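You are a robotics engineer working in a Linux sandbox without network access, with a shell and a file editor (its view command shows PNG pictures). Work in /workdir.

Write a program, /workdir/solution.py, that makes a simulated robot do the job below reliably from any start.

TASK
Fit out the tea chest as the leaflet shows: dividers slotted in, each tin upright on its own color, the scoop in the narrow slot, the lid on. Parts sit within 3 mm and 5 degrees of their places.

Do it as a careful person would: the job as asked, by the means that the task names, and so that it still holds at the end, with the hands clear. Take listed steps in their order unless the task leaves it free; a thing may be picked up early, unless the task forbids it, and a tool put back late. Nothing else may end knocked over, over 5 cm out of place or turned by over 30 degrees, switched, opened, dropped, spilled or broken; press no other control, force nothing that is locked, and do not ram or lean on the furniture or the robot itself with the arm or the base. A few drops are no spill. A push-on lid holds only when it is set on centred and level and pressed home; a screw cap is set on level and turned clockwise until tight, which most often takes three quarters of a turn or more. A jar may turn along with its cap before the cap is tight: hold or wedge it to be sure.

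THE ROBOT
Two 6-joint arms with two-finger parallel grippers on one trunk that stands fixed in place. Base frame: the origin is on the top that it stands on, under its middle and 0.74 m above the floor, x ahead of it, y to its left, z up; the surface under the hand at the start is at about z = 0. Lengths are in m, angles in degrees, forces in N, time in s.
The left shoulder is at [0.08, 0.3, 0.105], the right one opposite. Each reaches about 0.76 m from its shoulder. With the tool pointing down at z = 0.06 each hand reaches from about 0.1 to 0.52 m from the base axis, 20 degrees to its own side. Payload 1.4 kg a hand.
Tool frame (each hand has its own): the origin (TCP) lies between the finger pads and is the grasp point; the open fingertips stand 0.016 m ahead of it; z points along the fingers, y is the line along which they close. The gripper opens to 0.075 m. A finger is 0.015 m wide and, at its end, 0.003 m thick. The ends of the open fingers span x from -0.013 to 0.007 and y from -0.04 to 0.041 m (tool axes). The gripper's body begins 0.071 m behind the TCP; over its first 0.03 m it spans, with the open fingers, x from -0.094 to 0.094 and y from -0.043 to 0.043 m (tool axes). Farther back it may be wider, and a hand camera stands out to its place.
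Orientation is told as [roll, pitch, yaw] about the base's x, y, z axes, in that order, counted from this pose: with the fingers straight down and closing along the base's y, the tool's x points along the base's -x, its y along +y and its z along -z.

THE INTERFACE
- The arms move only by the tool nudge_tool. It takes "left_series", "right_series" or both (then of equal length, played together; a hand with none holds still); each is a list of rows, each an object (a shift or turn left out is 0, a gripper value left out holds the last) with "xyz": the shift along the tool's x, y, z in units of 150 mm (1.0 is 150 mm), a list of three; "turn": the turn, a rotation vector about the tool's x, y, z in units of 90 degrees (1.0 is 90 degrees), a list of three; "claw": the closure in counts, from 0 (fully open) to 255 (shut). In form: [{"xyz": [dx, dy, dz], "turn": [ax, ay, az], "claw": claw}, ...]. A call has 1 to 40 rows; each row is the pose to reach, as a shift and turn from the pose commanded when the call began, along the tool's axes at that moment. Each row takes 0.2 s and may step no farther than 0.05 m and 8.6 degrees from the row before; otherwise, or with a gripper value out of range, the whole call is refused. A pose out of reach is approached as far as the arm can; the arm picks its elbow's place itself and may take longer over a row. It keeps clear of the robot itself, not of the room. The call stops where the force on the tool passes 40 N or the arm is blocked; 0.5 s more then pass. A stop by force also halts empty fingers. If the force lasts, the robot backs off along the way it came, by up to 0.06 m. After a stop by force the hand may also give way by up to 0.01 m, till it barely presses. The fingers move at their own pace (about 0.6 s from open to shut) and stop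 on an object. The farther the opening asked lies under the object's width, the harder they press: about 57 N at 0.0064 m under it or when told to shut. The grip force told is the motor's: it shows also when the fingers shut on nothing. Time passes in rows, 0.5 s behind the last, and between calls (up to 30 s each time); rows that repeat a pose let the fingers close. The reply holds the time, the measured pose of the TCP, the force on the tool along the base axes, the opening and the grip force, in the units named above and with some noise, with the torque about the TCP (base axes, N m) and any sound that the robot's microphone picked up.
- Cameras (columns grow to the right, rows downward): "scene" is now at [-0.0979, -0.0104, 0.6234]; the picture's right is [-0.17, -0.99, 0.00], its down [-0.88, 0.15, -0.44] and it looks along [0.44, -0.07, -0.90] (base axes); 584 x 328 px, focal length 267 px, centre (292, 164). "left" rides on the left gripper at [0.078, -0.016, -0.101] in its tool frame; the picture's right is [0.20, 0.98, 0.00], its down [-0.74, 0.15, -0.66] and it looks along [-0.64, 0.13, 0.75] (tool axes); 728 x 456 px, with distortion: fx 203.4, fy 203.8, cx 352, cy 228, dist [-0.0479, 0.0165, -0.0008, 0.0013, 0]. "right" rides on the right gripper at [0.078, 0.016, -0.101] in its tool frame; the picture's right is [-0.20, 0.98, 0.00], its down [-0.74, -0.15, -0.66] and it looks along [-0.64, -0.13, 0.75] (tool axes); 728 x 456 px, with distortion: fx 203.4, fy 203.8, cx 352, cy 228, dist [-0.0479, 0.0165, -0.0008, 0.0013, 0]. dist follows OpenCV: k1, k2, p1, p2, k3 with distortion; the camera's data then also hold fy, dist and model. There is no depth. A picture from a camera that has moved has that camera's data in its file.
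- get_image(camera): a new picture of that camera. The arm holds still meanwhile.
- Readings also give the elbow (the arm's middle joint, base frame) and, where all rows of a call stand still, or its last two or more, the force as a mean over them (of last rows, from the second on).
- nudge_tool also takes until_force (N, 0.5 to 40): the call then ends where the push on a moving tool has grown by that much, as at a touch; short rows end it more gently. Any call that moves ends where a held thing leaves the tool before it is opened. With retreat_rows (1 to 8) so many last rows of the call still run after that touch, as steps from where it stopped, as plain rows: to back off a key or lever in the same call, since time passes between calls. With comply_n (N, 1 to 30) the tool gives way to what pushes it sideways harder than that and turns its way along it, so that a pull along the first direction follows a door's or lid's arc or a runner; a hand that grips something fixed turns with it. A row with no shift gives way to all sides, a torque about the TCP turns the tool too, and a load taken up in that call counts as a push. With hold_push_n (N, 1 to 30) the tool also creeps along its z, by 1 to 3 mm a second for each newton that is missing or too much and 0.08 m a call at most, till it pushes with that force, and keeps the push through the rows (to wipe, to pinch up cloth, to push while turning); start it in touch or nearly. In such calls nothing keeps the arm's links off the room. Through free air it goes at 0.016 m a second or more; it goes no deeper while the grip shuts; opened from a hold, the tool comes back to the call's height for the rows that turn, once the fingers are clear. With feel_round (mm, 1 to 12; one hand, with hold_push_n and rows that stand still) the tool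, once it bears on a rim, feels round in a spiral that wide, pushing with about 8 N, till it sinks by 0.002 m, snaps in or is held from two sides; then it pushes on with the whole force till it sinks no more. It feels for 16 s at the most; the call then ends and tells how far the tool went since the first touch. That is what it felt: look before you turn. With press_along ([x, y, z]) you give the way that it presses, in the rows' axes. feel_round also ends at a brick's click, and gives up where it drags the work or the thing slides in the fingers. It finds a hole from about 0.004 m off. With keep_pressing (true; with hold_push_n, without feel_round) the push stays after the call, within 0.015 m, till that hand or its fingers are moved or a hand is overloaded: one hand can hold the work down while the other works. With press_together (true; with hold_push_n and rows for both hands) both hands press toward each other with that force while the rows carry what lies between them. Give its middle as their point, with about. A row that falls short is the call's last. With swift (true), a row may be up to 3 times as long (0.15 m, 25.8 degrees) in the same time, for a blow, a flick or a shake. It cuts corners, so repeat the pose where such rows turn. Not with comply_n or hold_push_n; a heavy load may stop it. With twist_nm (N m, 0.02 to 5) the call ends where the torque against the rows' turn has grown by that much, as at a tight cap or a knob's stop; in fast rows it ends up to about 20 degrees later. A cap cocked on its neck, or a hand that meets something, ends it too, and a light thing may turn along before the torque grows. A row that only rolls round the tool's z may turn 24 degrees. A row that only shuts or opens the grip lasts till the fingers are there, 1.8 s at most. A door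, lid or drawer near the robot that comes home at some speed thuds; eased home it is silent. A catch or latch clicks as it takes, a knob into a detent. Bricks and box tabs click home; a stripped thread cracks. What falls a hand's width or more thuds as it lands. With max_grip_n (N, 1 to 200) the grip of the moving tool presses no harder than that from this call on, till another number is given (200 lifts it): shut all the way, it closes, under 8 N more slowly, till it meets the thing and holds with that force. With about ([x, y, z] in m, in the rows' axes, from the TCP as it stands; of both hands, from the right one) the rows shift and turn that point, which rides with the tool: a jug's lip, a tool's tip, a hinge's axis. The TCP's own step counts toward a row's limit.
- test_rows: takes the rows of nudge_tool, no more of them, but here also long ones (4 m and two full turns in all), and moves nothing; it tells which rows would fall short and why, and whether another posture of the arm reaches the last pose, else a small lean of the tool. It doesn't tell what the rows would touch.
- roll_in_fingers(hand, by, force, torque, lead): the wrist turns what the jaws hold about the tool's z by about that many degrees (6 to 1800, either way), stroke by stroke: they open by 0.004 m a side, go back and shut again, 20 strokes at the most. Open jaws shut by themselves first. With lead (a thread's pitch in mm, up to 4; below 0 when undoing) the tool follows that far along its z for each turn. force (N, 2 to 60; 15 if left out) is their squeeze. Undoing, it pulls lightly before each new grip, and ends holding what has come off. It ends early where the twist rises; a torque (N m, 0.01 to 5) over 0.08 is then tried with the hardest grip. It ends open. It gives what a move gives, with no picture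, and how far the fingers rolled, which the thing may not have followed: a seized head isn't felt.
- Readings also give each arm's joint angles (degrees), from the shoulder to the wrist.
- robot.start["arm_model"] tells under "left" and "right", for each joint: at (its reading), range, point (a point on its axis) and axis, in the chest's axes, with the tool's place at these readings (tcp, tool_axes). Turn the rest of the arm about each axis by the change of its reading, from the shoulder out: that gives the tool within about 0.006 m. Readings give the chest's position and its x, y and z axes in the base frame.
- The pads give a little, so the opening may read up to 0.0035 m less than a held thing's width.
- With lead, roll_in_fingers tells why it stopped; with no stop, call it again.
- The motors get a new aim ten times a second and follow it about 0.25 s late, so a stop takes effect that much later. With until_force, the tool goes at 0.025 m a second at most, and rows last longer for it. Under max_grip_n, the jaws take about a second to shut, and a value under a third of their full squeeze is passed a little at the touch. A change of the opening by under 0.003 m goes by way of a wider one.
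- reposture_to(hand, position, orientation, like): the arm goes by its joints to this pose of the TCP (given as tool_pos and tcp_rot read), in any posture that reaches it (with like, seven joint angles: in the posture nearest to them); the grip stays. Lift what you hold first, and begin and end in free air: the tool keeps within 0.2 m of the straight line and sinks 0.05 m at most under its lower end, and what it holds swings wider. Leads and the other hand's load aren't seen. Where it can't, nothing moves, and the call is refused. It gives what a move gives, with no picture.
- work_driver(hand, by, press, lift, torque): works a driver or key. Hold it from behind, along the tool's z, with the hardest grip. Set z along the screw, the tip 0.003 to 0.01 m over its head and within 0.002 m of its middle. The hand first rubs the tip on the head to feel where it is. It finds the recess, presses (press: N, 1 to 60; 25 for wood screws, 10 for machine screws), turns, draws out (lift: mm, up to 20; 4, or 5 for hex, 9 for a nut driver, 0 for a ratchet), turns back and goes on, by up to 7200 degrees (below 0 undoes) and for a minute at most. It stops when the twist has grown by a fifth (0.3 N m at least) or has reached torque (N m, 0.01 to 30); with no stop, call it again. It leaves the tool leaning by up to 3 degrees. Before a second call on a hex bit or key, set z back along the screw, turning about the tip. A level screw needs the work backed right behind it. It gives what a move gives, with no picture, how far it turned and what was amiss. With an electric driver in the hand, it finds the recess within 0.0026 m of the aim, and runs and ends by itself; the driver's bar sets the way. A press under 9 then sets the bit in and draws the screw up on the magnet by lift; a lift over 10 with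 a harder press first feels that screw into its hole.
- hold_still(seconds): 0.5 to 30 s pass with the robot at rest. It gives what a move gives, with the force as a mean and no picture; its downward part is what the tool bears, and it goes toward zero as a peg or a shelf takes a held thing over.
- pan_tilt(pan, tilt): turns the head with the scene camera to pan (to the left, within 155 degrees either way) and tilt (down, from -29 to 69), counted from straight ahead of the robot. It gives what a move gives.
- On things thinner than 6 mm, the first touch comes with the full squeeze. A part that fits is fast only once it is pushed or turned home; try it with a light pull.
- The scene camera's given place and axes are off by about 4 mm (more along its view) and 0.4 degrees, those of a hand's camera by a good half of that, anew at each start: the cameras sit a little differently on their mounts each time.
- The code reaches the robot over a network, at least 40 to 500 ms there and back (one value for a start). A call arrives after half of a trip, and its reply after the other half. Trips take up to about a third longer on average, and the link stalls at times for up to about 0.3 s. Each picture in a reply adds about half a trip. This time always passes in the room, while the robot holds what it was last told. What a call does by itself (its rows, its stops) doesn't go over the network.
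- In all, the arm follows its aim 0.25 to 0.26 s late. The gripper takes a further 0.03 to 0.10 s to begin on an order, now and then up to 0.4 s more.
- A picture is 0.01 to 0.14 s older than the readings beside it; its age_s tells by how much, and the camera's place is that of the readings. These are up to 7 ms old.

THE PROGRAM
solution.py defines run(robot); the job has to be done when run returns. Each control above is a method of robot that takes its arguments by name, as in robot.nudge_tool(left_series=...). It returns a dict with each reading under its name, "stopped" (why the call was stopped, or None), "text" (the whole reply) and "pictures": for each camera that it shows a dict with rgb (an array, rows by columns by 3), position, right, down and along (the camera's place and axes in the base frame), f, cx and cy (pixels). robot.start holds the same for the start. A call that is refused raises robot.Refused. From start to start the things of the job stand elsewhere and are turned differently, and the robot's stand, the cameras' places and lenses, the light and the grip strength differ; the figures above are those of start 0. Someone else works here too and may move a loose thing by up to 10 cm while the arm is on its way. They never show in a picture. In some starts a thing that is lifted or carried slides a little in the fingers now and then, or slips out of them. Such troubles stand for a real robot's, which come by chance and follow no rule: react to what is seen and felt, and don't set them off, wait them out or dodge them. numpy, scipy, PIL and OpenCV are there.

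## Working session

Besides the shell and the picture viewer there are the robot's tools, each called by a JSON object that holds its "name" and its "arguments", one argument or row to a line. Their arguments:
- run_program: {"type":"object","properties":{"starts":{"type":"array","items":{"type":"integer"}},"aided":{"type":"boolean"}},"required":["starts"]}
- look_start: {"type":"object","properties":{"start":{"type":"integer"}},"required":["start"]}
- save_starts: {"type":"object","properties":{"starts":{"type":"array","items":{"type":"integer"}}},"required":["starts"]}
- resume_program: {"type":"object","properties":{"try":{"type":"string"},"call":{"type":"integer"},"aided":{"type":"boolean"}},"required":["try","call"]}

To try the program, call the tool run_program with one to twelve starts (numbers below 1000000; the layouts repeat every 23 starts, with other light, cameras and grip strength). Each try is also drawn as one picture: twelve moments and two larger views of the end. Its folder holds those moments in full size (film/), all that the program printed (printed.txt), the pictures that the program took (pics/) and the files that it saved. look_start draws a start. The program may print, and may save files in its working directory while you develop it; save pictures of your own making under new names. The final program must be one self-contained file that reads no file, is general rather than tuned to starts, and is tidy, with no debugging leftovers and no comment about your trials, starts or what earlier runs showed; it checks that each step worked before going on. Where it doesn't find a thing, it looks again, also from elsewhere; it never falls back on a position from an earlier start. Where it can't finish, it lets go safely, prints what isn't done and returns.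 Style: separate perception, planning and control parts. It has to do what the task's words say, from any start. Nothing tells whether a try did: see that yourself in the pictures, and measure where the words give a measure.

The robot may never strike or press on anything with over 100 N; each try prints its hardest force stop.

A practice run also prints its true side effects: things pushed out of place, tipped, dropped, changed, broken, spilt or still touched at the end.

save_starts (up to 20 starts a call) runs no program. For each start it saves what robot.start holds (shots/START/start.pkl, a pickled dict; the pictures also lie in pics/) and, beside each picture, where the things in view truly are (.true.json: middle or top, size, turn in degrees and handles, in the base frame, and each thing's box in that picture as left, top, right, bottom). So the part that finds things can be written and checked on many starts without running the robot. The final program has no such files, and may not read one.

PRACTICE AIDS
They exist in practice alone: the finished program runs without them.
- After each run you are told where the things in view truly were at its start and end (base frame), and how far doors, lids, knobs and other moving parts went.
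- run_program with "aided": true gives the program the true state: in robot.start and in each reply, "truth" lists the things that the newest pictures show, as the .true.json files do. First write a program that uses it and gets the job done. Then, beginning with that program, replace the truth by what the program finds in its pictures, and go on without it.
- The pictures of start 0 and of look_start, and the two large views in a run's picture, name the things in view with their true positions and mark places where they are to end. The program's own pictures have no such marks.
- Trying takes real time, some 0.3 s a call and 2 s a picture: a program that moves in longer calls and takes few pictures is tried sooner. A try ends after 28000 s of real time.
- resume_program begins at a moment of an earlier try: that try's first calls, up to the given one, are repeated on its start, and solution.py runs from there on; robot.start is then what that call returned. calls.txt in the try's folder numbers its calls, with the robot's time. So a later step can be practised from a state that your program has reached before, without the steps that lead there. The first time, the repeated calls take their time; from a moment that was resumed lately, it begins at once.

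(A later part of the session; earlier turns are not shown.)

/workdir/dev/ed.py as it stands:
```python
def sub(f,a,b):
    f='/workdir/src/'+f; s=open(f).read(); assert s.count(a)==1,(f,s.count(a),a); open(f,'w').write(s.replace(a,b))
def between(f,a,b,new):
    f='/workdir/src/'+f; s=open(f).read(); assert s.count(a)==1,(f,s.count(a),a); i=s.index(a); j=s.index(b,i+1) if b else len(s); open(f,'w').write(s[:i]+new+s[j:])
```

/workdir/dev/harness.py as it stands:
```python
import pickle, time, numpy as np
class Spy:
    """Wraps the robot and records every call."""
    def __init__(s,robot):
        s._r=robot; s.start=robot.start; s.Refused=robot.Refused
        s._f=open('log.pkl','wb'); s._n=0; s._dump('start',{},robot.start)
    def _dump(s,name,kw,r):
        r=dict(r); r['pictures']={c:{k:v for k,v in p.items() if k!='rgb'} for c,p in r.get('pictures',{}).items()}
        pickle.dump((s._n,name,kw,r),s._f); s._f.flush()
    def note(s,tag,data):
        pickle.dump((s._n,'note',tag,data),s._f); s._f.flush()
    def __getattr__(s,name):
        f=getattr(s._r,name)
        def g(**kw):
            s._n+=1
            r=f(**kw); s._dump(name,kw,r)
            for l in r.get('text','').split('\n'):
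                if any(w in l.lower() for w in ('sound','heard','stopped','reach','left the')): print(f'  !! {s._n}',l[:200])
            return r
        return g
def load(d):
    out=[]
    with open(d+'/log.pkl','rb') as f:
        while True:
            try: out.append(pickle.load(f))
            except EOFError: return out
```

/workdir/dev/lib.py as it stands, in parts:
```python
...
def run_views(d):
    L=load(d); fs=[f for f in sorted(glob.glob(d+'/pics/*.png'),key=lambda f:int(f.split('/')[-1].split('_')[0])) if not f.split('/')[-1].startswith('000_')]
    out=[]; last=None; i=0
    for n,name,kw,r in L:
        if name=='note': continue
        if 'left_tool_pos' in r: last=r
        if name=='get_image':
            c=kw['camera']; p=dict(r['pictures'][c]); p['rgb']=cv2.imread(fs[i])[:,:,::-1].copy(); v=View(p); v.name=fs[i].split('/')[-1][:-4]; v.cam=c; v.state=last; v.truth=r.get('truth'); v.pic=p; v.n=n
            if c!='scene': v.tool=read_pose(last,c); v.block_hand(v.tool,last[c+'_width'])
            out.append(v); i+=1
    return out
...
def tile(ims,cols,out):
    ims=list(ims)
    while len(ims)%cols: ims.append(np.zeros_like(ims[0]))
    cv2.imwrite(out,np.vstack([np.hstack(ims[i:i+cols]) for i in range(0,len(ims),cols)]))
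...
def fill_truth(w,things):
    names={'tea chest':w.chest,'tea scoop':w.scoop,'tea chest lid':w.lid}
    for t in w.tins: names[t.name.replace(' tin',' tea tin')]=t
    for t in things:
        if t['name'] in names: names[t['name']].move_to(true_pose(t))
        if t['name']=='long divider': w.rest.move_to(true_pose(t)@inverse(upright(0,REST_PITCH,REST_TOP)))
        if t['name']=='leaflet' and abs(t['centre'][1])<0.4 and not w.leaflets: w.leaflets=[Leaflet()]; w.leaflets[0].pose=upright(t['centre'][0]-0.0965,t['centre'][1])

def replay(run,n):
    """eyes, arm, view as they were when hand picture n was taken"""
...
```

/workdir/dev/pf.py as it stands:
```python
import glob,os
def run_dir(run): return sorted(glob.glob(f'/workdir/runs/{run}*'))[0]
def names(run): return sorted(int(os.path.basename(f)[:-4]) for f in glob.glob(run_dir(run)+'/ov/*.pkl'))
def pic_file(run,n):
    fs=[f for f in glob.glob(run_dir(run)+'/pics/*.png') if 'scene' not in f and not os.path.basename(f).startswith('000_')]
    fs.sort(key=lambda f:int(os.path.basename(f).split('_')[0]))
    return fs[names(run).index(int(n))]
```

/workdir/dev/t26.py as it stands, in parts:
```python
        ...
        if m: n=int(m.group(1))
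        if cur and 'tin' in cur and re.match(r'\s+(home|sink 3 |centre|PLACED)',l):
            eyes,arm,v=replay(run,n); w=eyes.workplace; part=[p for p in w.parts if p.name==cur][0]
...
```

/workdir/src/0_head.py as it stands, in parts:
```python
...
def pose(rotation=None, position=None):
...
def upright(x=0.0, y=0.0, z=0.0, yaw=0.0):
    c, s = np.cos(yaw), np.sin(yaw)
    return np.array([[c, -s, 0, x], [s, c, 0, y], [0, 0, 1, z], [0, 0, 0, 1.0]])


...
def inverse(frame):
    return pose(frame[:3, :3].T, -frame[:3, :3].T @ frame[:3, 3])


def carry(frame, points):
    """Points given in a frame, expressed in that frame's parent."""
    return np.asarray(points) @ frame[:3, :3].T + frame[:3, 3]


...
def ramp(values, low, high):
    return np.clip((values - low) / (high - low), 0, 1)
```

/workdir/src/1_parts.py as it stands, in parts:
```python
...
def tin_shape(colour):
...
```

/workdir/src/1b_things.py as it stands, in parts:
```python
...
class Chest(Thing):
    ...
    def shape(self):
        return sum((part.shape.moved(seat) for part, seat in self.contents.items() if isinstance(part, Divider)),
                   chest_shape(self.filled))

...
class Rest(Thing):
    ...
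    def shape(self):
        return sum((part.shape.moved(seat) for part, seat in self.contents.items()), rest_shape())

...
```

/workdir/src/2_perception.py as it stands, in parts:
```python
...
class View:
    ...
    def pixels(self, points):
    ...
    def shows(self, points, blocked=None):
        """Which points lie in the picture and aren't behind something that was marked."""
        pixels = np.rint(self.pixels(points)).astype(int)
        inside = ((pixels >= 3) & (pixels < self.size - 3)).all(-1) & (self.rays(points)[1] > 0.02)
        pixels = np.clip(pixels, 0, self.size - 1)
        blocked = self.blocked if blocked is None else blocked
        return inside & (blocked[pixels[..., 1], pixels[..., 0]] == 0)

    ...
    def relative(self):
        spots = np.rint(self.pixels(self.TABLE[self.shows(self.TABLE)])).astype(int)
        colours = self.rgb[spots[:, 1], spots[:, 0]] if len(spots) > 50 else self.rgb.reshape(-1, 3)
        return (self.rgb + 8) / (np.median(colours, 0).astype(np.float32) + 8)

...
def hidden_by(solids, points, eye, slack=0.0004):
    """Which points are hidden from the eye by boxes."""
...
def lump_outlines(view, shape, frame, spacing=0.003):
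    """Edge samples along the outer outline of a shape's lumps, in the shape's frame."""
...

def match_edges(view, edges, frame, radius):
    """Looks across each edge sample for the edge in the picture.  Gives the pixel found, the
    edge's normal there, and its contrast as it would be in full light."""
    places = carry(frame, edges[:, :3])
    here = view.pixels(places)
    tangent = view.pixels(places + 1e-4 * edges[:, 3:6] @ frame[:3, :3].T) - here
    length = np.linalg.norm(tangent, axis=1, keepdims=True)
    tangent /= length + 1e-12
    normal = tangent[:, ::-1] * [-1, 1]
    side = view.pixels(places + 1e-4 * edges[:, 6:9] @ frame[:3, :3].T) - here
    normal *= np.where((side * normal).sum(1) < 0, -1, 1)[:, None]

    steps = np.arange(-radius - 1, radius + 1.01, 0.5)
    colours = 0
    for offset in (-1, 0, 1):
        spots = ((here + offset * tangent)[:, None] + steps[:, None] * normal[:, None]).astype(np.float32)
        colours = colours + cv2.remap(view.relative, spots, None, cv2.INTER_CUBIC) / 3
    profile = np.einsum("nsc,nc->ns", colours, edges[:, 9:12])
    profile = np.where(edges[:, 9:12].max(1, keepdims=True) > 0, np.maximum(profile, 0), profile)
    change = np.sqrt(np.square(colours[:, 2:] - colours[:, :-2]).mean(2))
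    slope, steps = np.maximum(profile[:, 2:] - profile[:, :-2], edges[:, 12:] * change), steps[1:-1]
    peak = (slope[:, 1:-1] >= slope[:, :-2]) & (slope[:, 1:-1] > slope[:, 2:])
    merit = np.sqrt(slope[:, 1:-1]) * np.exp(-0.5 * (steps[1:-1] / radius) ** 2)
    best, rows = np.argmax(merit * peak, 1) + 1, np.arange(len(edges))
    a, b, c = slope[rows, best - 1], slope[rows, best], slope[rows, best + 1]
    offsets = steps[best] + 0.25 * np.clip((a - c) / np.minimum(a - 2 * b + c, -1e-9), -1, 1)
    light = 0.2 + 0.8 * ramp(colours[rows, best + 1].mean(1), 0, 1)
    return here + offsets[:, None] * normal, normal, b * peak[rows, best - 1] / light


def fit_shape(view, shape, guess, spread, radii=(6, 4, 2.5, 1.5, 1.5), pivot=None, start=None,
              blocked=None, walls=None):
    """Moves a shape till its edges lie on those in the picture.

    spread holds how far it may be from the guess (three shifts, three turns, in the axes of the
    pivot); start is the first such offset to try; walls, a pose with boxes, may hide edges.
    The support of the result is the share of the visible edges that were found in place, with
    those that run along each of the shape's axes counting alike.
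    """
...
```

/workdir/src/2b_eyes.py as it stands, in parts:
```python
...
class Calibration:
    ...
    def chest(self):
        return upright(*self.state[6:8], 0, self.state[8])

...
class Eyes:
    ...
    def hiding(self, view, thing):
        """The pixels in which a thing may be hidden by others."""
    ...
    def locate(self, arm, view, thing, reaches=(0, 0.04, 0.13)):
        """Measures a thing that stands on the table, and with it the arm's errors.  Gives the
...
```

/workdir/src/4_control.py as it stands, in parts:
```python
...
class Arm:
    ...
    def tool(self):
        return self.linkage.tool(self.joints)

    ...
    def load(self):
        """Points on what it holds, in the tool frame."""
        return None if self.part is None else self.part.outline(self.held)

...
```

```bash
cd /workdir; cat dev/ov.py dev/zoom.py; sed -n '/== blue/,$p' runs/035_start70/trace.txt | grep -v "chest r0" | cut -c1-170 | head -64
```

```text
import sys,glob,cv2,numpy as np
d=sys.argv[1]; names=sys.argv[2].split(','); cols=int(sys.argv[3]) if len(sys.argv)>3 else 2; sc=float(sys.argv[4]) if len(sys.argv)>4 else .6
crop=[int(x) for x in sys.argv[5].split(',')] if len(sys.argv)>5 else None
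ims=[]
for n in names:
    im=cv2.imread(glob.glob(f'/workdir/runs/{d}*/ov/{int(n):03d}.jpg')[0])
    if crop: im=im[crop[1]:crop[3],crop[0]:crop[2]].copy(); cv2.putText(im,n,(4,20),0,.7,(0,255,255),2)
    ims.append(cv2.resize(im,None,fx=sc,fy=sc,interpolation=cv2.INTER_AREA))
while len(ims)%cols: ims.append(ims[0]*0)
cv2.imwrite('/workdir/view/a.png',np.vstack([np.hstack(ims[i:i+cols]) for i in range(0,len(ims),cols)]))
import sys,glob,cv2,numpy as np
from pf import *
d=sys.argv[1]; names=sys.argv[2].split(','); cols=int(sys.argv[3]); sc=float(sys.argv[4]); crop=[int(x) for x in sys.argv[5].split(',')] if len(sys.argv)>5 else None
ims=[]
for n in names:
    f=pic_file(d,n); im=cv2.imread(f)
    if 'scene' not in f: im=im[::-1,::-1]
    if crop: im=im[crop[1]:crop[3],crop[0]:crop[2]]
    im=cv2.resize(im,None,fx=sc,fy=sc,interpolation=cv2.INTER_CUBIC); cv2.putText(im,n,(4,20),0,.7,(0,255,255),2); ims.append(im)
while len(ims)%cols: ims.append(ims[0]*0)
cv2.imwrite('/workdir/view/a.png',np.vstack([np.hstack(ims[i:i+cols]) for i in range(0,len(ims),cols)]))
== blue tin
  plan blue tin 1  0.98
    [105] blue tin r0 sup 0.09 n 10 d [-4.9 -1.9  5.7] [ 0.5 -0.4 -0. ]
    [105] blue tin r0.04 sup 0.64 n 70 d [  7.6 -16.4  -4.4] [-0.5  0.1  0.3]
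    [105] blue tin r0.13 sup 0.64 n 70 d [  7.6 -16.4  -4.4] [-0.5  0.1  0.3]
      free vs standing [ 2.4 -1.7 -3.8] [-0.5  0.   0.4]
    [107] blue tin r0 sup 0.58 n 64 d [ 2.3 -1.4 -3. ] [-0.4  0.1 -0. ]
    [107] blue tin r0.04 sup 0.63 n 69 d [ 2.2 -1.4 -2.9] [-0.5 -0.   0.1]
    [107] blue tin r0.13 sup 0.63 n 69 d [ 2.2 -1.4 -2.9] [-0.5 -0.   0.1]
      free vs standing [ 1.1 -1.  -2.5] [-0.6 -0.   0.3]
    [110] blue tin r0 sup 0.64 n 53 d [ 2.  -0.9 -3.5] [ 0.1  0.4 -0.4]
    [110] blue tin r0.04 sup 0.65 n 54 d [ 2.1 -0.8 -3.5] [ 0.2  0.3 -0.6]
    [110] blue tin r0.13 sup 0.65 n 54 d [ 2.1 -0.8 -3.5] [ 0.2  0.3 -0.6]
      free vs standing [ 1.5 -0.5 -3.1] [ 0.2  0.3 -0.4]
  width 0.0454 held vs plan [-1.3 -0.2 -0.4] [-0.1  0.1  0.3] [26. 17. 99. 58. -0. -4.]
  plan blue tin 1  1.31
  seat [-31.  19.  94.  60.   1.  10.]
    [113] held 0.27 n 22 | 0.41 n 34 [1.3 0.  0.6] [-0.   2.8  0. ] | 0.44 n 39 [ 3.1  0.  -1.6] [ 0.   4.1 -0. ]
     MOVED 1
    [115] held 0.38 n 32 | 0.41 n 35 [ 0.3  0.  -0. ] [ 0.   0.1 -0. ] | 0.45 n 38 [-0.5  0.   1.5] [-0.  -3.5  0. ]
    [117] held 0.37 n 31 | 0.44 n 37 [0.1 0.  0. ] [-0.  -1.7  0. ] | 0.45 n 39 [ 2.1  0.  -3.1] [ 0.   3.6 -0. ]
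   line [-0.18 -0.02 -0.62] [-0.02  0.3   0.05] top -0.5 chest [393.  191.2] -162.1
    [119] held 0.33 n 28 | 0.47 n 40 [0.1 0.  0. ] [-0.  -1.7 -0. ] | 0.46 n 39 [ 0.9  0.  -1.6] [ 0.   2.1 -0. ]
     MOVED 1
   sink 30 [-0.67  0.76  1.5 ] [ 0.13  0.41 -0.01] top 1.7 chest [393.  191.1] -162.0
    [121] held 0.42 n 22 | 0.56 n 31 [ 0.3  0.  -0.1] [ 0.   2.1 -0. ] | 0.69 n 38 [ 1.5  0.  -2. ] [ 0.  3. -0.]
     MOVED 1.6
   sink 1 [-3.04  3.48  2.11] [ 1.94  2.15 -0.01] top 3.3 chest [393.  190.8] -162.1
    [123] held 0.60 n 36 | 0.60 n 36 [ 0.   0.  -0.1] [0. 0. 0.] | 0.62 n 37 [ 0.3  0.  -0.5] [0.  0.3 0. ]
   centre [0.1  1.15 1.39] [ 2.04  2.21 -0.01] top 2.6 chest [392.7 190. ] -162.2
    [125] held 0.61 n 36 | 0.63 n 37 [ 0.  0. -0.] [0. 0. 0.] | 0.63 n 37 [ 0.1  0.  -0.2] [0.  0.1 0. ]
   centre [-0.2   1.19  1.25] [ 2.1   2.29 -0.01] top 2.5 chest [392.4 189.8] -162.3
    [127] held 0.62 n 36 | 0.62 n 36 [0. 0. 0.] [0.  0.1 0. ] | 0.62 n 36 [ 0.1  0.  -0.1] [0.  0.1 0. ]
   centre [-0.51  1.23  0.9 ] [ 2.21  2.39 -0.02] top 2.2 chest [392.5 189.9] -162.2
    [129] held 0.64 n 36 | 0.64 n 36 [-0.  0. -0.] [ 0.  -0.2  0. ] | 0.64 n 36 [ 0.   0.  -0.1] [ 0.  -0.2  0. ]
   centre [-1.39  0.91  0.15] [ 2.33  2.38 -0.07] top 1.5 chest [392.4 189.8] -162.2
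    [131] held 0.61 n 35 | 0.61 n 35 [-0.  0. -0.] [ 0.  -0.1 -0. ] | 0.61 n 35 [-0.  0. -0.] [ 0.  -0.1 -0. ]
   centre [-1.33  0.87  0.09] [ 2.39  2.46 -0.08] top 1.5 chest [392.6 189.8] -162.1
    [133] held 0.61 n 35 | 0.63 n 36 [0. 0. 0.] [0.  0.1 0. ] | 0.63 n 36 [0.  0.  0.1] [0.  0.1 0. ]
   centre [-1.4   1.   -0.03] [ 2.6   2.71 -0.07] top 1.5 chest [392.6 189.8] -162.1
   home [-1.4   1.    1.17] [ 2.6   2.71 -0.07] top 2.7 chest [392.6 189.8] -162.1
    [136] blue tin within sup 0.43 n 42 [ 2.33 -2.03 -0.09] [0.  0.1 0. ]
  PLACED [ 2.33 -2.03 -0.09] [0.05 0.05 0.03]
  plan blue tin 1  1.69
    [138] blue tin within sup 0.42 n 41 [ 2.45 -2.1  -0.04] [0.  0.1 0. ]
  PLACED [ 2.45 -2.1  -0.04] [0.02 0.06 0.03]
    [140] blue tin within sup 0.42 n 40 [ 2.21 -1.85 -0.04] [ 0.  0. -0.]
    [143] blue tin within sup 0.30 n 19 [ 2.29 -0.85 -0.08] [0.  0.1 0. ]
  width 0.0454 held vs plan [0. 0. 0.] [0. 0. 0.] [-31.  21.  92.  61.  -0.  -3.]
  plan blue tin 1  0.92
  seat [-30.  20.  93.  61.  -0.  -3.]
    [146] held 0.22 n 18 | 0.43 n 38 [0.3 0.  0.1] [ 0.   3.5 -0. ] | 0.53 n 46 [-1.8  0.   3.4] [-0.  -1.2  0. ]
     MOVED 1
    [148] held 0.33 n 29 | 0.50 n 42 [-0.1  0.   0.3] [ 0.  -1.9 -0. ] | 0.51 n 43 [-1.9  0.   1.6] [ 0.   0.1 -0. ]
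     MOVED 1
    [150] held 0.45 n 38 | 0.51 n 43 [-0.3  0.   0. ] [-0.   0.7 -0. ] | 0.51 n 43 [-0.5  0.   0.3] [-0.   0.9 -0. ]
   line [-0.79  0.25  0.05] [0.22 0.45 0.  ] top 0.3 chest [392.7 191.6] -162.1
    [152] held 0.41 n 36 | 0.44 n 39 [-0.3  0.   0.2] [-0.  -0.2 -0. ] | 0.48 n 42 [ 1.4 -0.  -1.9] [ 0.  2. -0.]
   sink 30 [-1.55  0.64  2.23] [0.52 1.12 0.06] top 2.7 chest [392.7 191.7] -162.1
    [154] held 0.43 n 23 | 0.55 n 29 [ 0.3  0.  -0.1] [ 0.   0.9 -0. ] | 0.69 n 35 [ 2.4  0.  -3.4] [ 0.   2.1 -0. ]
   sink 1 [-2.9   1.6   2.06] [ 0.37  1.01 -0.1 ] top 2.5 chest [392.9 191.7] -162.0
    [156] held 0.67 n 37 | 0.64 n 35 [ 0.3  0.  -0.1] [ 0.   0.7 -0. ] | 0.69 n 37 [ 1.1  0.  -1.5] [ 0.  1. -0.]
   centre [-1.44  0.56  1.83] [ 0.55  1.35 -0.11] top 2.4 chest [393.  191.6] -162.0
    [158] held 0.63 n 34 | 0.67 n 36 [ 0.2  0.  -0. ] [ 0.   0.5 -0. ] | 0.67 n 36 [ 0.5  0.  -0.6] [ 0.   0.6 -0. ]
```

```bash
cd /workdir/dev; python ov.py 035_start70 107,115,125,136 2 1.0 380,180,1080,680
```

```text
(no output)
```

View /workdir/view/a.png

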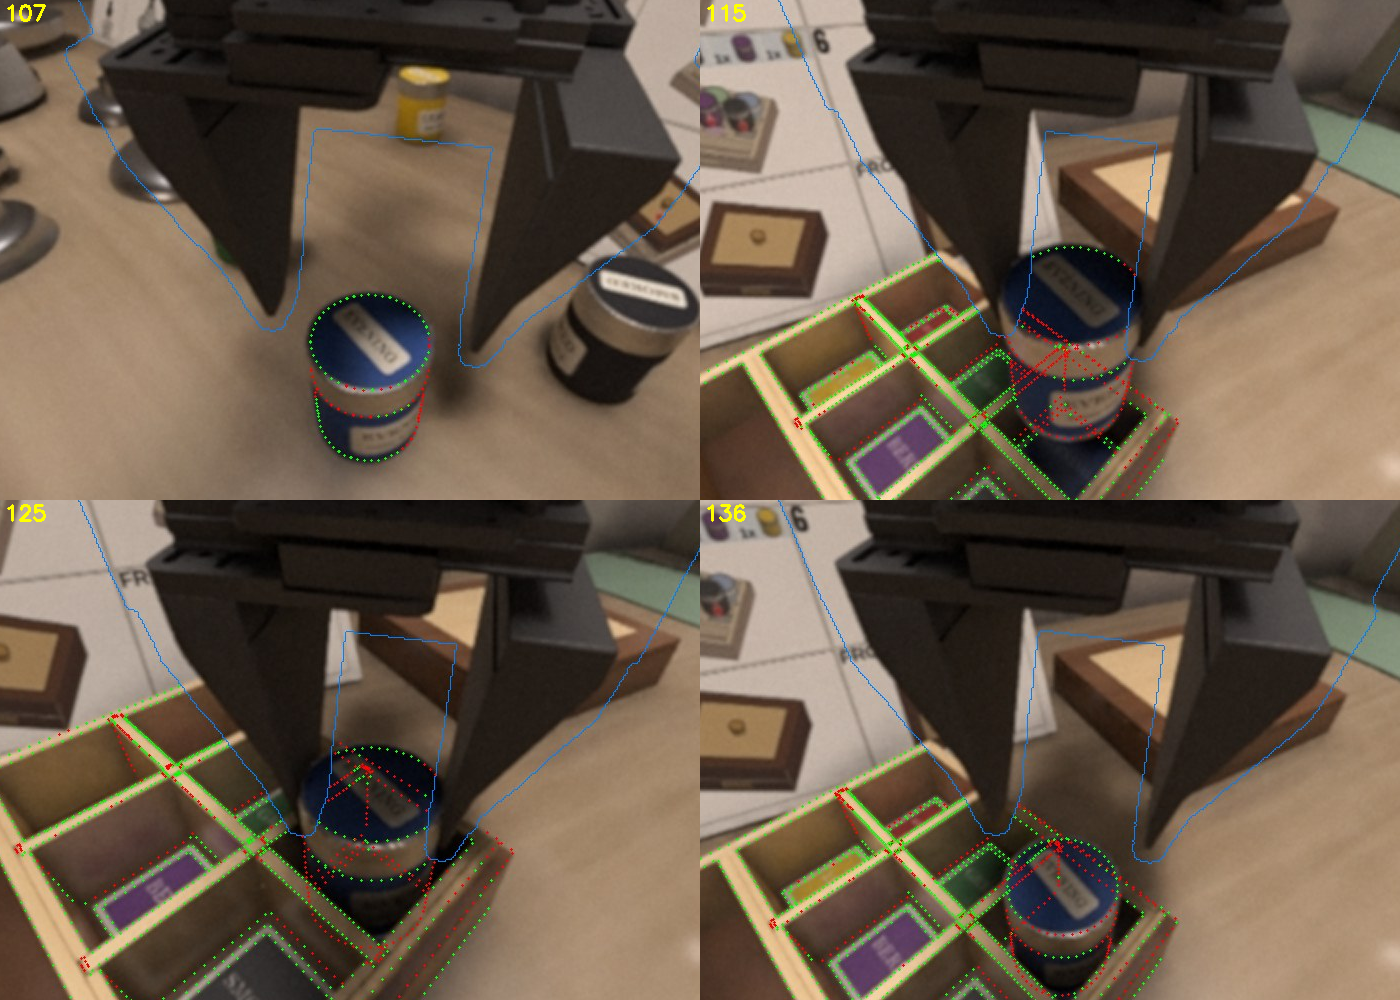

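```bash
cd /workdir/dev; cat > tz.py <<'EOF'
"""zoom on a tin in hand pictures: tz.py run:n:colour ..."""
from lib import *
ims=[]
for a in sys.argv[1:]:
    run,n,col=a.split(':'); eyes,arm,v=replay(run,int(n)); t=[t for t in eyes.workplace.tins if t.colour==col][0]
    T=arm.tool@arm.held if arm.part is t else t.pose
    c=v.pixels(carry(T,0.04*Z)).round().astype(int); R=58
    im=cv2.copyMakeBorder(v.pic['rgb'][:,:,::-1].copy(),R,R,R,R,0)[c[1]:c[1]+2*R,c[0]:c[0]+2*R][::-1,::-1]
    im=(255*(im/255.)**0.7).astype(np.uint8); im=cv2.resize(im,None,fx=4,fy=4,interpolation=cv2.INTER_CUBIC); cv2.putText(im,a,(4,14),0,.5,(0,255,255)); ims.append(im)
tile(ims,3,'/workdir/view/a.png')
EOF
sed -n '/== purple/,/== yellow/p' ../runs/035_start69/trace.txt | grep -v "chest r0\|blue\|green\|red\|black" | cut -c1-150 | head -50
```

```text
== purple tin
  plan purple tin -1  1.05
    [185] purple tin r0 sup 0.78 n 82 d [ 0.7 -2.6  1. ] [-0.  -1.3  0. ]
      free vs standing [1.4 0.3 0.9] [-0.  -1.2  0.2]
    [187] purple tin r0 sup 0.82 n 86 d [1.9 0.3 1.3] [-0.2 -1.2 -0. ]
      free vs standing [1.5 0.3 1.2] [-0.2 -1.2  0.3]
    [190] purple tin r0 sup 0.77 n 63 d [-0.1 -0.2  0.6] [-0.  -1.  -0.5]
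      free vs standing [0.7 0.4 0.6] [-0.  -1.   0.4]
  width 0.0453 held vs plan [-0.8 -0.3  0.4] [-0.1  0.2  0.6] [ 81.  -3. 122.  60.   0.  22.]
  plan purple tin -1  0.94
  seat [ 23.  -5. 123.  62.   0.  67.]
    [193] held 0.80 n 64 | 0.79 n 63 [-0.   0.  -0.2] [-0.   0.2 -0. ] | 0.79 n 64 [ 0.1  0.  -0.3] [-0.   0.2 -0. ]
    [195] held 0.73 n 59 | 0.76 n 61 [-0.1  0.   0. ] [-0.  -0.2 -0. ] | 0.73 n 59 [-0.2  0.   0.2] [-0.  -0.1 -0. ]
    [197] held 0.73 n 58 | 0.67 n 54 [-0.   0.  -0.1] [-0.  -0.4 -0. ] | 0.71 n 57 [ 0.   0.  -0.1] [-0.  -0.4 -0. ]
   line [-0.47 -0.18 -0.74] [-0.28  0.25 -0.1 ] top -0.6 chest [ 243.5 -177.5] 90.5
    [199] held 0.69 n 56 | 0.69 n 56 [ 0.1  0.  -0.2] [-0.  0. -0.] | 0.66 n 55 [ 0.4  0.  -0.6] [-0.  -0.2 -0. ]
   sink 30 [ 0.15 -0.14 -0.07] [-0.16  0.51 -0.09] top 0.1 chest [ 243.9 -177.9] 90.4
    [201] held 0.44 n 28 | 0.54 n 34 [0.5 0.  0.3] [-0.  -3.6 -0. ] | 0.74 n 38 [ 2.4  0.  -3. ] [-0.   2.8  0. ]
   sink 1 [0.95 2.19 1.42] [ 1.47 -0.13 -0.2 ] top 2.0 chest [ 243.8 -177.6] 90.3
    [203] held 0.63 n 39 | 0.65 n 40 [ 0.2 -0.  -0.2] [-0.   0.5  0. ] | 0.67 n 39 [ 1.  -0.  -1.2] [-0.  1.  0.]
   centre [-0.28  1.32  0.39] [ 1.99 -0.3  -0.2 ] top 1.2 chest [ 243.9 -177.8] 90.4
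    [205] held 0.63 n 43 | 0.63 n 43 [ 0.1 -0.  -0. ] [-0.   0.2  0. ] | 0.66 n 44 [ 0.3 -0.  -0.3] [-0.   0.5 -0. ]
   centre [0.85 0.04 0.94] [ 2.15 -0.51 -0.23] top 1.8 chest [ 244.  -177.7] 90.4
   home [0.85 0.04 2.14] [ 2.15 -0.51 -0.23] top 3.0 chest [ 244.  -177.7] 90.4
    [208] purple tin within sup 0.53 n 49 [-0.21 -2.69 -0.07] [ 0.1 -0.   0. ]
  PLACED [-0.21 -2.69 -0.07] [ 0.13 -0.01  0.04]
  plan purple tin -1  2.0
    [210] purple tin within sup 0.55 n 51 [-0.19 -2.66 -0.08] [ 0.2 -0.   0. ]
  PLACED [-0.19 -2.66 -0.08] [ 0.15 -0.04  0.03]
    [212] purple tin within sup 0.58 n 50 [-0.13 -2.46 -0.08] [ 0.2 -0.  -0. ]
    [215] purple tin within sup 0.59 n 33 [-0.28 -2.42 -0.03] [ 0.1 -0.1 -0.1]
  width 0.0453 held vs plan [-0.6 -0.1 -0.3] [-0.  -0.2  0.2] [ 26.  -7. 124.  61.   5.  71.]
  plan purple tin -1  1.32
  seat [ 27.  -8. 124.  62.   6.  71.]
    [218] held 0.64 n 54 | 0.64 n 54 [-0.4 -0.   0.1] [-0.  -0.4  0. ] | 0.81 n 68 [-1.4 -0.   1.7] [0.  0.1 0. ]
    [220] held 0.70 n 58 | 0.73 n 61 [-0.2 -0.   0.1] [-0.  -0.3  0. ] | 0.77 n 64 [-0.5 -0.   0.4] [-0.  -0.2  0. ]
    [222] held 0.51 n 43 | 0.63 n 51 [-0.2 -0.   0.1] [-0.  -0.6  0. ] | 0.64 n 53 [-1.  -0.   1.6] [-0.  -0.2  0. ]
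   line [-0.8  -0.27 -2.24] [ 0.04  0.05 -0.12] top -2.2 chest [ 243.9 -177.9] 90.5
    [224] held 0.66 n 55 | 0.69 n 58 [ 0.  -0.  -0.2] [-0.   0.1  0. ] | 0.70 n 59 [ 0.3 -0.  -0.6] [-0.   0.1  0. ]
   sink 30 [-0.18  0.4   0.2 ] [ 0.32 -0.01 -0.09] top 0.3 chest [ 243.8 -177.7] 90.5
    [226] held 0.51 n 26 | 0.50 n 26 [-0.  -0.  -0.2] [-0.   0.1  0. ] | 0.82 n 38 [ 2.7 -0.  -3.5] [-0.   2.3  0. ]
   sink 1 [0.27 2.89 0.68] [ 1.22 -0.24 -0.11] top 1.2 chest [ 243.8 -177.4] 90.5
    [228] held 0.63 n 37 | 0.66 n 39 [ 0.1 -0.  -0.2] [-0.   0.1  0. ] | 0.67 n 38 [ 1.1 -0.  -1.5] [-0.   0.6  0. ]
   centre [1.67 1.54 2.03] [ 1.56 -0.42  0.1 ] top 2.7 chest [ 244.5 -178.1] 90.3
    [230] held 0.74 n 38 | 0.72 n 36 [ 0.1 -0.  -0.1] [-0.   0.2  0. ] | 0.70 n 36 [ 0.3 -0.  -0.4] [-0.   0.4  0. ]
   centre [-0.34  1.58  0.1 ] [ 1.85 -0.32  0.05] top 0.9 chest [ 244.2 -178. ] 90.3
    [232] held 0.71 n 39 | 0.71 n 39 [ 0. -0. -0.] [-0.  0.  0.] | 0.70 n 39 [ 0.1 -0.  -0.1] [-0.   0.1  0. ]
   centre [0.56 0.35 0.31] [ 1.87 -0.55  0.11] top 1.1 chest [ 244.2 -178. ] 90.3
   home [0.56 0.35 1.51] [ 1.87 -0.55  0.11] top 2.3 chest [ 244.2 -178. ] 90.3
    [235] purple tin within sup 0.53 n 49 [-0.15 -2.82 -0.1 ] [ 0.2 -0.   0.1]
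```

```bash
cd /workdir/dev; sed -i 's/sink 3 |/sink [13] |/' t26.py; python t26.py 035_start69 2>&1 | grep "pur" | cut -c1-200 | head -24;  python t26.py 035_start70 2>&1 | cut -c1-200 | head -24; python tz.py 035_start70:107:blue 035_start70:115:blue 035_start70:125:blue 035_start69:187:purple 035_start69:197:purple 035_start69:205:purple
```

```text
pur 201 sink true [0.9 0.5 2. ] held [-0.2 -0.7  0.8] free [3.3 2.8 3.8] 0.72 tilt 0 toolx [0.7 0.7]
pur 203 cent true [-1.1 -0.5  0. ] held [-0.4  0.5  0.9] free [0.9 1.8 2.1] 0.67 tilt 0 toolx [0.7 0.7]
pur 205 cent true [-1.2 -2.5  1. ] held [ 0.5 -0.7  1.9] free [ 1.  -0.2  2.3] 0.65 tilt 1 toolx [0.7 0.7]
pur 205 home true [-1.2 -2.5  1. ] held [ 0.5 -0.7  1.9] free [ 1.  -0.2  2.3] 0.65 tilt 1 toolx [0.7 0.7]
pur 208 PLAC true [-1.1 -1.5  0. ] seen [-1.4 -2.2 -0.1]
pur 210 PLAC true [-1.1 -1.5  0. ] seen [-1.5 -2.1 -0. ]
pur 226 sink true [0.9 1.5 2. ] held [-0.5  0.2 -0.1] free [3.1 3.8 3.1] 0.82 tilt 0 toolx [0.7 0.7]
pur 228 cent true [ 0.9 -1.5  2. ] held [ 1.4 -0.3  2.4] free [2.7 1.  3.8] 0.74 tilt 0 toolx [0.7 0.7]
pur 230 cent true [-1.1 -0.5  0. ] held [0.2 1.2 1.1] free [0.7 1.7 1.5] 0.74 tilt 0 toolx [0.7 0.7]
pur 232 cent true [-1.1 -1.5  0. ] held [ 0.6 -0.1  1.4] free [0.7 0.1 1.6] 0.70 tilt 0 toolx [0.7 0.7]
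pur 232 home true [-1.1 -1.5  0. ] held [ 0.6 -0.1  1.4] free [0.7 0.1 1.6] 0.70 tilt 0 toolx [0.7 0.7]
pur 235 PLAC true [-1.2 -2.5  0. ] seen [-1.5 -2.4 -0.1]
pur 237 PLAC true [-1.2 -2.5  0. ] seen [-1.6 -2.4 -0.1]
pur 253 sink true [0.9 1.5 2. ] held [-0.8  0.5  0.1] free [2.6 3.8 2.9] 0.81 tilt 0 toolx [0.7 0.7]
pur 255 cent true [ 1.9 -1.5  2. ] held [ 1.9 -0.6  1.7] free [3.2 0.6 3.1] 0.74 tilt 0 toolx [0.7 0.7]
pur 257 cent true [-1.1 -0.5  1. ] held [-0.1  0.9  1.6] free [0.6 1.5 2. ] 0.74 tilt 0 toolx [0.7 0.7]
pur 259 cent true [-1.1 -0.5  0. ] held [0.1 1.5 1.1] free [0.3 1.6 1.2] 0.76 tilt 0 toolx [0.7 0.7]
pur 261 cent true [-1.2 -2.5  1. ] held [ 0.1 -0.5  1.9] free [ 0.2 -0.4  2.1] 0.72 tilt 0 toolx [0.7 0.7]
pur 261 home true [-1.2 -2.5  1. ] held [ 0.1 -0.5  1.9] free [ 0.2 -0.4  2.1] 0.72 tilt 0 toolx [0.7 0.7]
pur 264 PLAC true [-1.2 -2.5  0. ] seen [-1.8 -2.2 -0.1]
pur 266 PLAC true [-1.2 -2.5  0. ] seen [-1.8 -2.2 -0.1]
pur 282 sink true [0.9 1.5 2. ] held [-0.5  0.4  0.9] free [2.6 3.5 3.3] 0.81 tilt 0 toolx [0.7 0.7]
pur 284 cent true [-0.1  0.5  1. ] held [0.8 1.1 1.5] free [2.1 2.4 2.6] 0.76 tilt 0 toolx [0.7 0.7]
pur 286 cent true [-1.1 -1.5  0. ] held [ 0.3 -0.   1. ] free [0.6 0.3 1.3] 0.68 tilt 0 toolx [0.7 0.7]
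blu 121 sink true [-0.8 -0.4  3. ] held [-0.2 -0.2  1.5] free [ 2.  -4.1  3.4] 0.69 tilt 1 toolx [ 0.5 -0.9]
blu 123 cent true [-3.7  3.7  2. ] held [-0.6 -0.8  2.3] free [-0.3 -1.3  2.8] 0.62 tilt 1 toolx [ 0.5 -0.9]
blu 125 cent true [-3.7  3.7  2. ] held [-0.2 -1.1  2.4] free [-0.1 -1.3  2.5] 0.64 tilt 1 toolx [ 0.5 -0.9]
blu 127 cent true [-2.7  3.4  1. ] held [ 0.1 -1.2  2.1] free [ 0.2 -1.4  2.1] 0.62 tilt 1 toolx [ 0.5 -0.9]
blu 129 cent true [-2.7  3.4  0. ] held [ 1.1 -1.3  1.3] free [ 1.1 -1.2  1.4] 0.64 tilt 1 toolx [ 0.5 -0.9]
blu 131 cent true [-2.4  4.3  0. ] held [ 1.1 -1.2  1.3] free [ 1.  -1.2  1.3] 0.62 tilt 1 toolx [ 0.5 -0.9]
blu 133 cent true [-2.4  4.3  0. ] held [ 1.1 -1.3  1.2] free [ 1.1 -1.4  1.2] 0.63 tilt 1 toolx [ 0.5 -0.9]
blu 133 home true [-2.4  4.3  0. ] held [ 1.1 -1.3  1.2] free [ 1.1 -1.4  1.2] 0.63 tilt 1 toolx [ 0.5 -0.9]
blu 136 PLAC true [-3.   2.4  0. ] seen [-1.7  2.6 -0.1]
blu 138 PLAC true [-3.   2.4  0. ] seen [-1.8  2.7 -0. ]
blu 154 sink true [-0.8 -0.4  3. ] held [ 0.3 -0.2  1.5] free [ 3.7 -3.7  4.4] 0.70 tilt 2 toolx [ 0.7 -0.7]
blu 156 cent true [-2.4  1.1  2. ] held [0.3 0.1 2.3] free [ 1.9 -1.5  3.6] 0.69 tilt 2 toolx [ 0.7 -0.7]
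blu 158 cent true [-3.   2.4  1. ] held [ 0.5 -0.1  2. ] free [ 1.3 -0.9  2.5] 0.67 tilt 2 toolx [ 0.7 -0.7]
blu 158 home true [-3.   2.4  1. ] held [ 0.5 -0.1  2. ] free [ 1.3 -0.9  2.5] 0.67 tilt 2 toolx [ 0.7 -0.7]
blu 161 PLAC true [-4.   2.7  0. ] seen [-2.7  2.5 -0. ]
blu 163 PLAC true [-4.   2.7  0. ] seen [-2.7  2.6 -0. ]
blu 179 sink true [-0.1 -1.7  4. ] held [-0.1 -0.2  0.9] free [ 5.1 -5.4  4.8] 0.73 tilt 1 toolx [ 0.7 -0.7]
blu 181 cent true [-3.   2.4  3. ] held [-0.6  0.8  2.3] free [ 1.8 -1.6  4.3] 0.63 tilt 1 toolx [ 0.7 -0.7]
blu 183 cent true [-4.   2.7  1. ] held [ 0.8 -0.7  2.4] free [ 1.5 -1.3  3.1] 0.63 tilt 1 toolx [ 0.7 -0.7]
blu 185 cent true [-4.   2.7  1. ] held [ 1.1 -1.2  1.9] free [ 1.3 -1.3  2.2] 0.63 tilt 1 toolx [ 0.7 -0.7]
blu 187 cent true [-4.   2.7  0. ] held [ 1.3 -1.3  2. ] free [ 1.3 -1.4  2.1] 0.61 tilt 1 toolx [ 0.7 -0.7]
blu 189 cent true [-4.   2.7  1. ] held [ 1.4 -1.6  2.2] free [ 1.4 -1.5  2. ] 0.61 tilt 1 toolx [ 0.7 -0.7]
blu 191 cent true [-4.   2.7  1. ] held [ 1.5 -1.6  2.1] free [ 1.3 -1.4  1.8] 0.63 tilt 2 toolx [ 0.7 -0.7]
blu 191 home true [-4.   2.7  1. ] held [ 1.5 -1.6  2.1] free [ 1.3 -1.4  1.8] 0.63 tilt 2 toolx [ 0.7 -0.7]
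```

View /workdir/view/a.png

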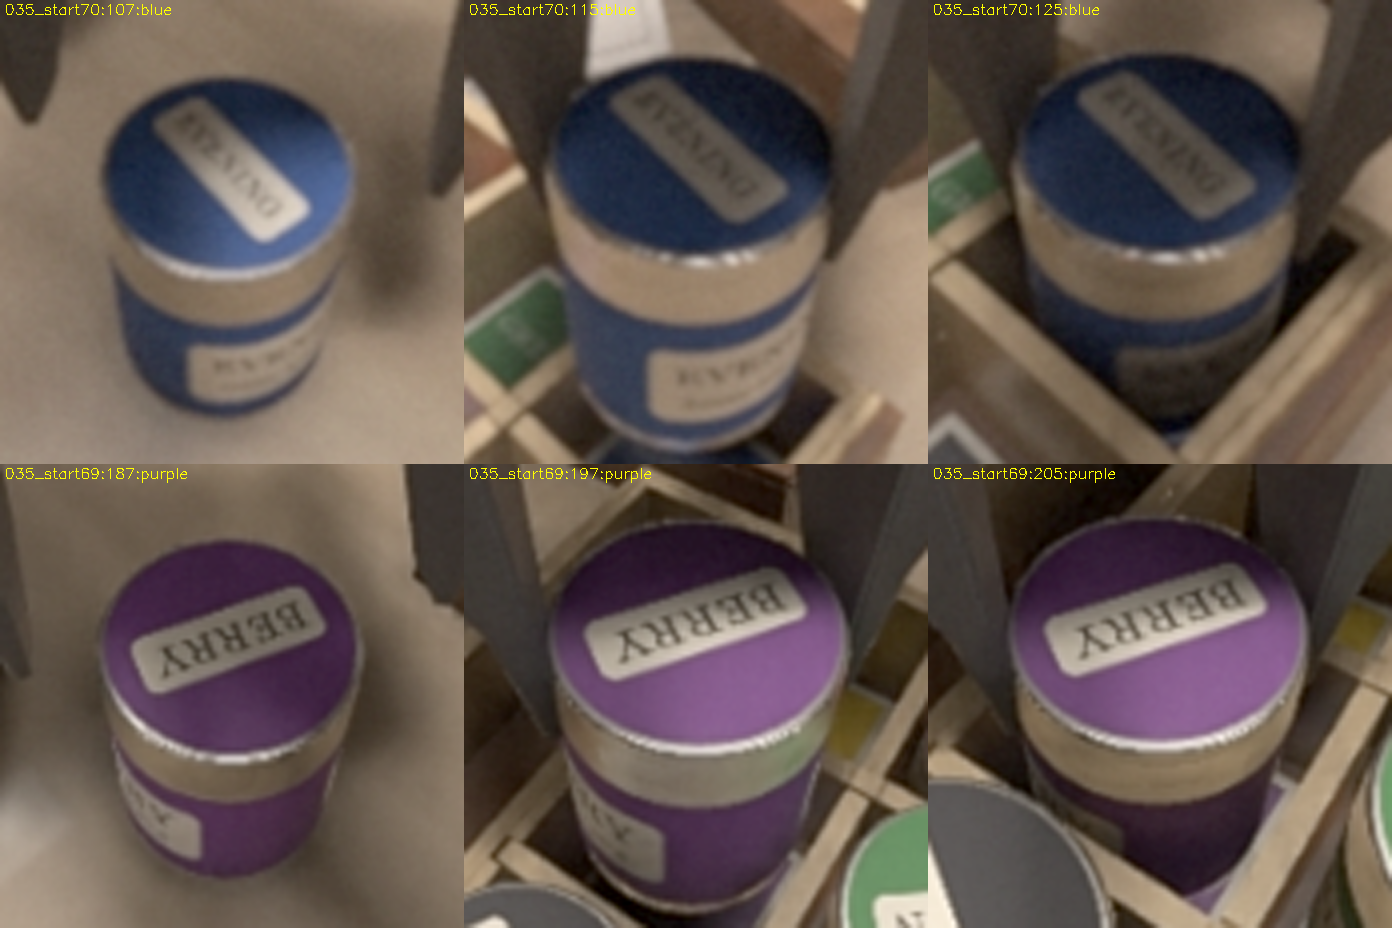

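```bash
cd /workdir/dev; cat > t27.py <<'EOF'
"""collect tin samples from aided runs -> /tmp/tins.pkl : (run,n,kind,colour,pose guess,chest seen,truth offset)"""
from lib import *
import re
def tp(t): return upright(*t['centre'][:2],t['centre'][2]-t['size'][2]/2,t['yaw']*DEG)
out=[]
for run in sys.argv[1:]:
    d=run_dir(run); L={n:r for n,name,kw,r in load(d) if name=='get_image'}
    cur=None; done=set(); cnt={}
    for l in open(d+'/trace.txt'):
        if l.startswith('=='): cur=l[3:].strip()
        if not(cur and 'tin' in cur): continue
        m=re.match(r'\s+\[(\d+)\] (held|%s r0 |%s within)'%(cur,cur),l)
        if not m or int(m.group(1)) in done: continue
        n=int(m.group(1)); done.add(n); kind='held' if 'held' in m.group(2) else 'within' if 'within' in m.group(2) else 'table'
        cnt[cur]=cnt.get(cur,0)+1
        if cnt[cur]>26: continue
        eyes,arm,v=replay(run,n); w=eyes.workplace; part=[p for p in w.parts if p.name==cur][0]
        T=L[n]['truth']; T=T['things'] if isinstance(T,dict) else T
        c=[t for t in T if t['name']=='tea chest']; t=[t for t in T if t['name']==cur.replace(' tin',' tea tin')]
        te=(inverse(tp(c[0])@part.seat)@tp(t[0]))[:3,3] if c and t else None
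        try:
            if kind=='table': G=eyes.locate(arm,v,part); seen=None; blocked=eyes.hiding(v,part); walls=None
            else:
                seen=eyes.locate(arm,v,w.chest,(0,0.01))
                if kind=='held': G=arm.tool@arm.held; blocked=v.blocked; walls=(seen,w.chest.walls)
                else: G=seen@part.seat; blocked=eyes.hiding(v,part); walls=(seen,w.chest.shape.solids)
        except Lost: continue
        v.relative; v._maps={}; v.rgb=None
        # keep only a crop-free light copy
        v.relative=v.relative.astype(np.float16); v.pic=None
        out.append(dict(run=run,n=n,kind=kind,colour=part.colour,G=G,seen=seen,seat=part.seat,te=te,tilt=t[0]['tilt'] if t else None,v=v,blocked=blocked,walls=walls,tool=arm.tool))
    print(run,len(out),file=sys.stderr)
pickle.dump(out,open('/tmp/tins.pkl','wb'))
EOF
time python t27.py 034_start2 034_start3 035_start69 035_start70 035_start74 035_start75 >/dev/null; ls -la /tmp/tins.pkl; free -g
```

```text
-rw-r--r-- 1 agent agent 976017960 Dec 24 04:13 /tmp/tins.pkl
               total        used        free      shared  buff/cache   available
Mem:               3           0           1           0           1           3
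Swap:              0           0           0034_start2 81
034_start3 145
035_start69 220
035_start70 246
035_start74 301
035_start75 397

real	1m27.949s
user	1m20.472s
sys	0m6.846s
```

```bash
cd /workdir/dev; cat > /tmp/c.py <<'EOF'
from lib import *
D=pickle.load(open('/tmp/tins.pkl','rb'))
for d in D:
    v=d['v']; c=v.pixels(carry(d['G'],0.035*Z)).round().astype(int); R=90
    x0,y0=np.clip(c-R,0,v.size-2*R)
    v.relative=v.relative[y0:y0+2*R,x0:x0+2*R].astype(np.float32).copy(); v.blocked=v.blocked[y0:y0+2*R,x0:x0+2*R].copy(); d['blocked']=d['blocked'][y0:y0+2*R,x0:x0+2*R].copy()
    v.centre=v.centre-[x0,y0]; v.size=np.array([2*R,2*R])
pickle.dump(D,open('/workdir/dev/tins.pkl','wb'))
import collections; print(collections.Counter((d['kind'],d['colour']) for d in D))
EOF
PYTHONPATH=. python /tmp/c.py; rm /tmp/tins.pkl; ls -la tins.pkl
cat > /tmp/e2.py <<'EOF'
from ed import *
between('2_perception.py','''    profile = np.einsum("nsc,nc->ns"''','''def fit_shape(''','''    profile = np.einsum("nsc,nc->ns", colours, edges[:, 9:12])
    tinted = np.where(edges[:, 9:12].max(1, keepdims=True) > 0, np.maximum(profile, 0), profile)
    change = edges[:, 12:] * np.sqrt(np.square(colours[:, 2:] - colours[:, :-2]).mean(2))
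    slope, steps = np.maximum(tinted[:, 2:] - tinted[:, :-2], change), steps[1:-1]
    peak = (slope[:, 1:-1] >= slope[:, :-2]) & (slope[:, 1:-1] > slope[:, 2:])
    merit = np.sqrt(slope[:, 1:-1]) * np.exp(-0.5 * (steps[1:-1] / radius) ** 2)
    best, rows = np.argmax(merit * peak, 1) + 1, np.arange(len(edges))
    contrast = slope[rows, best] * peak[rows, best - 1]

    # The tint tells which edge it is; the whole of its rise tells where that edge lies.
    slope = np.maximum(profile[:, 2:] - profile[:, :-2], change)
    for _ in range(3):
        best = np.clip(best + np.argmax([slope[rows, best + i] for i in (-1, 0, 1)], 0) - 1, 1, len(steps) - 2)
    a, b, c = slope[rows, best - 1], slope[rows, best], slope[rows, best + 1]
    offsets = steps[best] + 0.25 * np.clip((a - c) / np.minimum(a - 2 * b + c, -1e-9), -1, 1)
    light = 0.2 + 0.8 * ramp(colours[rows, best + 1].mean(1), 0, 1)
    return here + offsets[:, None] * normal, normal, contrast / light


''')
EOF
cp ../src/2_perception.py /tmp/2_old.py; PYTHONPATH=. python /tmp/e2.py
cat > t28.py <<'EOF'
"""edge residuals of the tin model by class, and consistency"""
from lib import *
import lib
if 'old' in sys.argv:
    s=open('/tmp/2_old.py').read(); exec(s[s.index('def match_edges'):s.index('def fit_shape')],lib.__dict__); match_edges=lib.match_edges
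D=pickle.load(open('tins.pkl','rb'))
FREE=[0.006]*3+[4*DEG]*3
def classes(e,G,v):
    eye=carry(inverse(G),v.pose[:3,3]); u=eye[:2]/np.linalg.norm(eye[:2]); c=e[:,:2]@u/np.hypot(*e[:,:2].T)
    k=np.full(len(e),'side',dtype='U8'); top=e[:,2]>0.055
    k[top&(c>0.5)]='topnear'; k[top&(c<-0.5)]='topfar'; k[top&(abs(c)<=0.5)]='topside'
    k[(abs(e[:,8]+1)<1e-6)]='band'; k[(e[:,2]<0.006)]='bottom'
    return k
R={}
for d in D:
    if d['kind']=='within': continue
    v=d['v']; sh=tin_shape(d['colour']); f=fit_shape(v,sh,d['G'],FREE,(4,2.5,1.5,1.5),blocked=d['blocked'],walls=d['walls']); G=f.pose
    e=sh.edges[~hidden_by(sh.solids,sh.edges[:,:3],carry(inverse(G),v.pose[:3,3]))]; e=np.vstack([e,lump_outlines(v,sh,G)]); P=carry(G,e[:,:3]); s=v.shows(P,d['blocked'])
    if d['walls']: b=inverse(d['walls'][0]); s&=~hidden_by(d['walls'][1],carry(b,P),carry(b,v.pose[:3,3]))
    e=e[s]; P=P[s]; k=classes(e,G,v)
    if (k=='bottom').sum()<10: continue
    fo,n,c=match_edges(v,e,G,2); r=((fo-v.pixels(P))*n).sum(1)
    for q in set(k):
        m=(k==q)&(c>0.03)
        if m.sum()>3: R.setdefault((d['colour'],q),[]).append((np.median(r[m]),m.sum()/(k==q).sum()))
    R.setdefault((d['colour'],'sup'),[]).append((f.support,1))
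for col in CELLS:
    print(f'{col:7s}',*[f"{q} {np.mean(np.array(R.get((col,q),[(0,0)]))[:,0]):+.2f}±{np.std(np.array(R.get((col,q),[(0,0)]))[:,0]):.2f}({np.mean(np.array(R.get((col,q),[(0,0)]))[:,1]):.1f})" for q in ('topfar','topside','topnear','band','side','bottom','sup')])
EOF
python t28.py old; echo; python t28.py
```

```text
Traceback (most recent call last):
  File "/tmp/c.py", line 1, in <module>
    from lib import *
  File "/workdir/dev/lib.py", line 6, in <module>
    for _f in sorted(glob.glob('/workdir/src/*.py')): exec(compile(open(_f).read(),_f,'exec'),globals())
                                                      ~~~~^^^^^^^^^^^^^^^^^^^^^^^^^^^^^^^^^^^^^^^^^^^^^^
  File "/workdir/src/0_head.py", line 10, in <module>
    import cv2
ModuleNotFoundError: No module named 'cv2'
ls: cannot access 'tins.pkl': No such file or directory
Traceback (most recent call last):
  File "/workdir/dev/t28.py", line 6, in <module>
    D=pickle.load(open('tins.pkl','rb'))
                  ~~~~^^^^^^^^^^^^^^^^^
FileNotFoundError: [Errno 2] No such file or directory: 'tins.pkl'
Traceback (most recent call last):
  File "/workdir/dev/t28.py", line 6, in <module>
    D=pickle.load(open('tins.pkl','rb'))
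                  ~~~~^^^^^^^^^^^^^^^^^
FileNotFoundError: [Errno 2] No such file or directory: 'tins.pkl'
```

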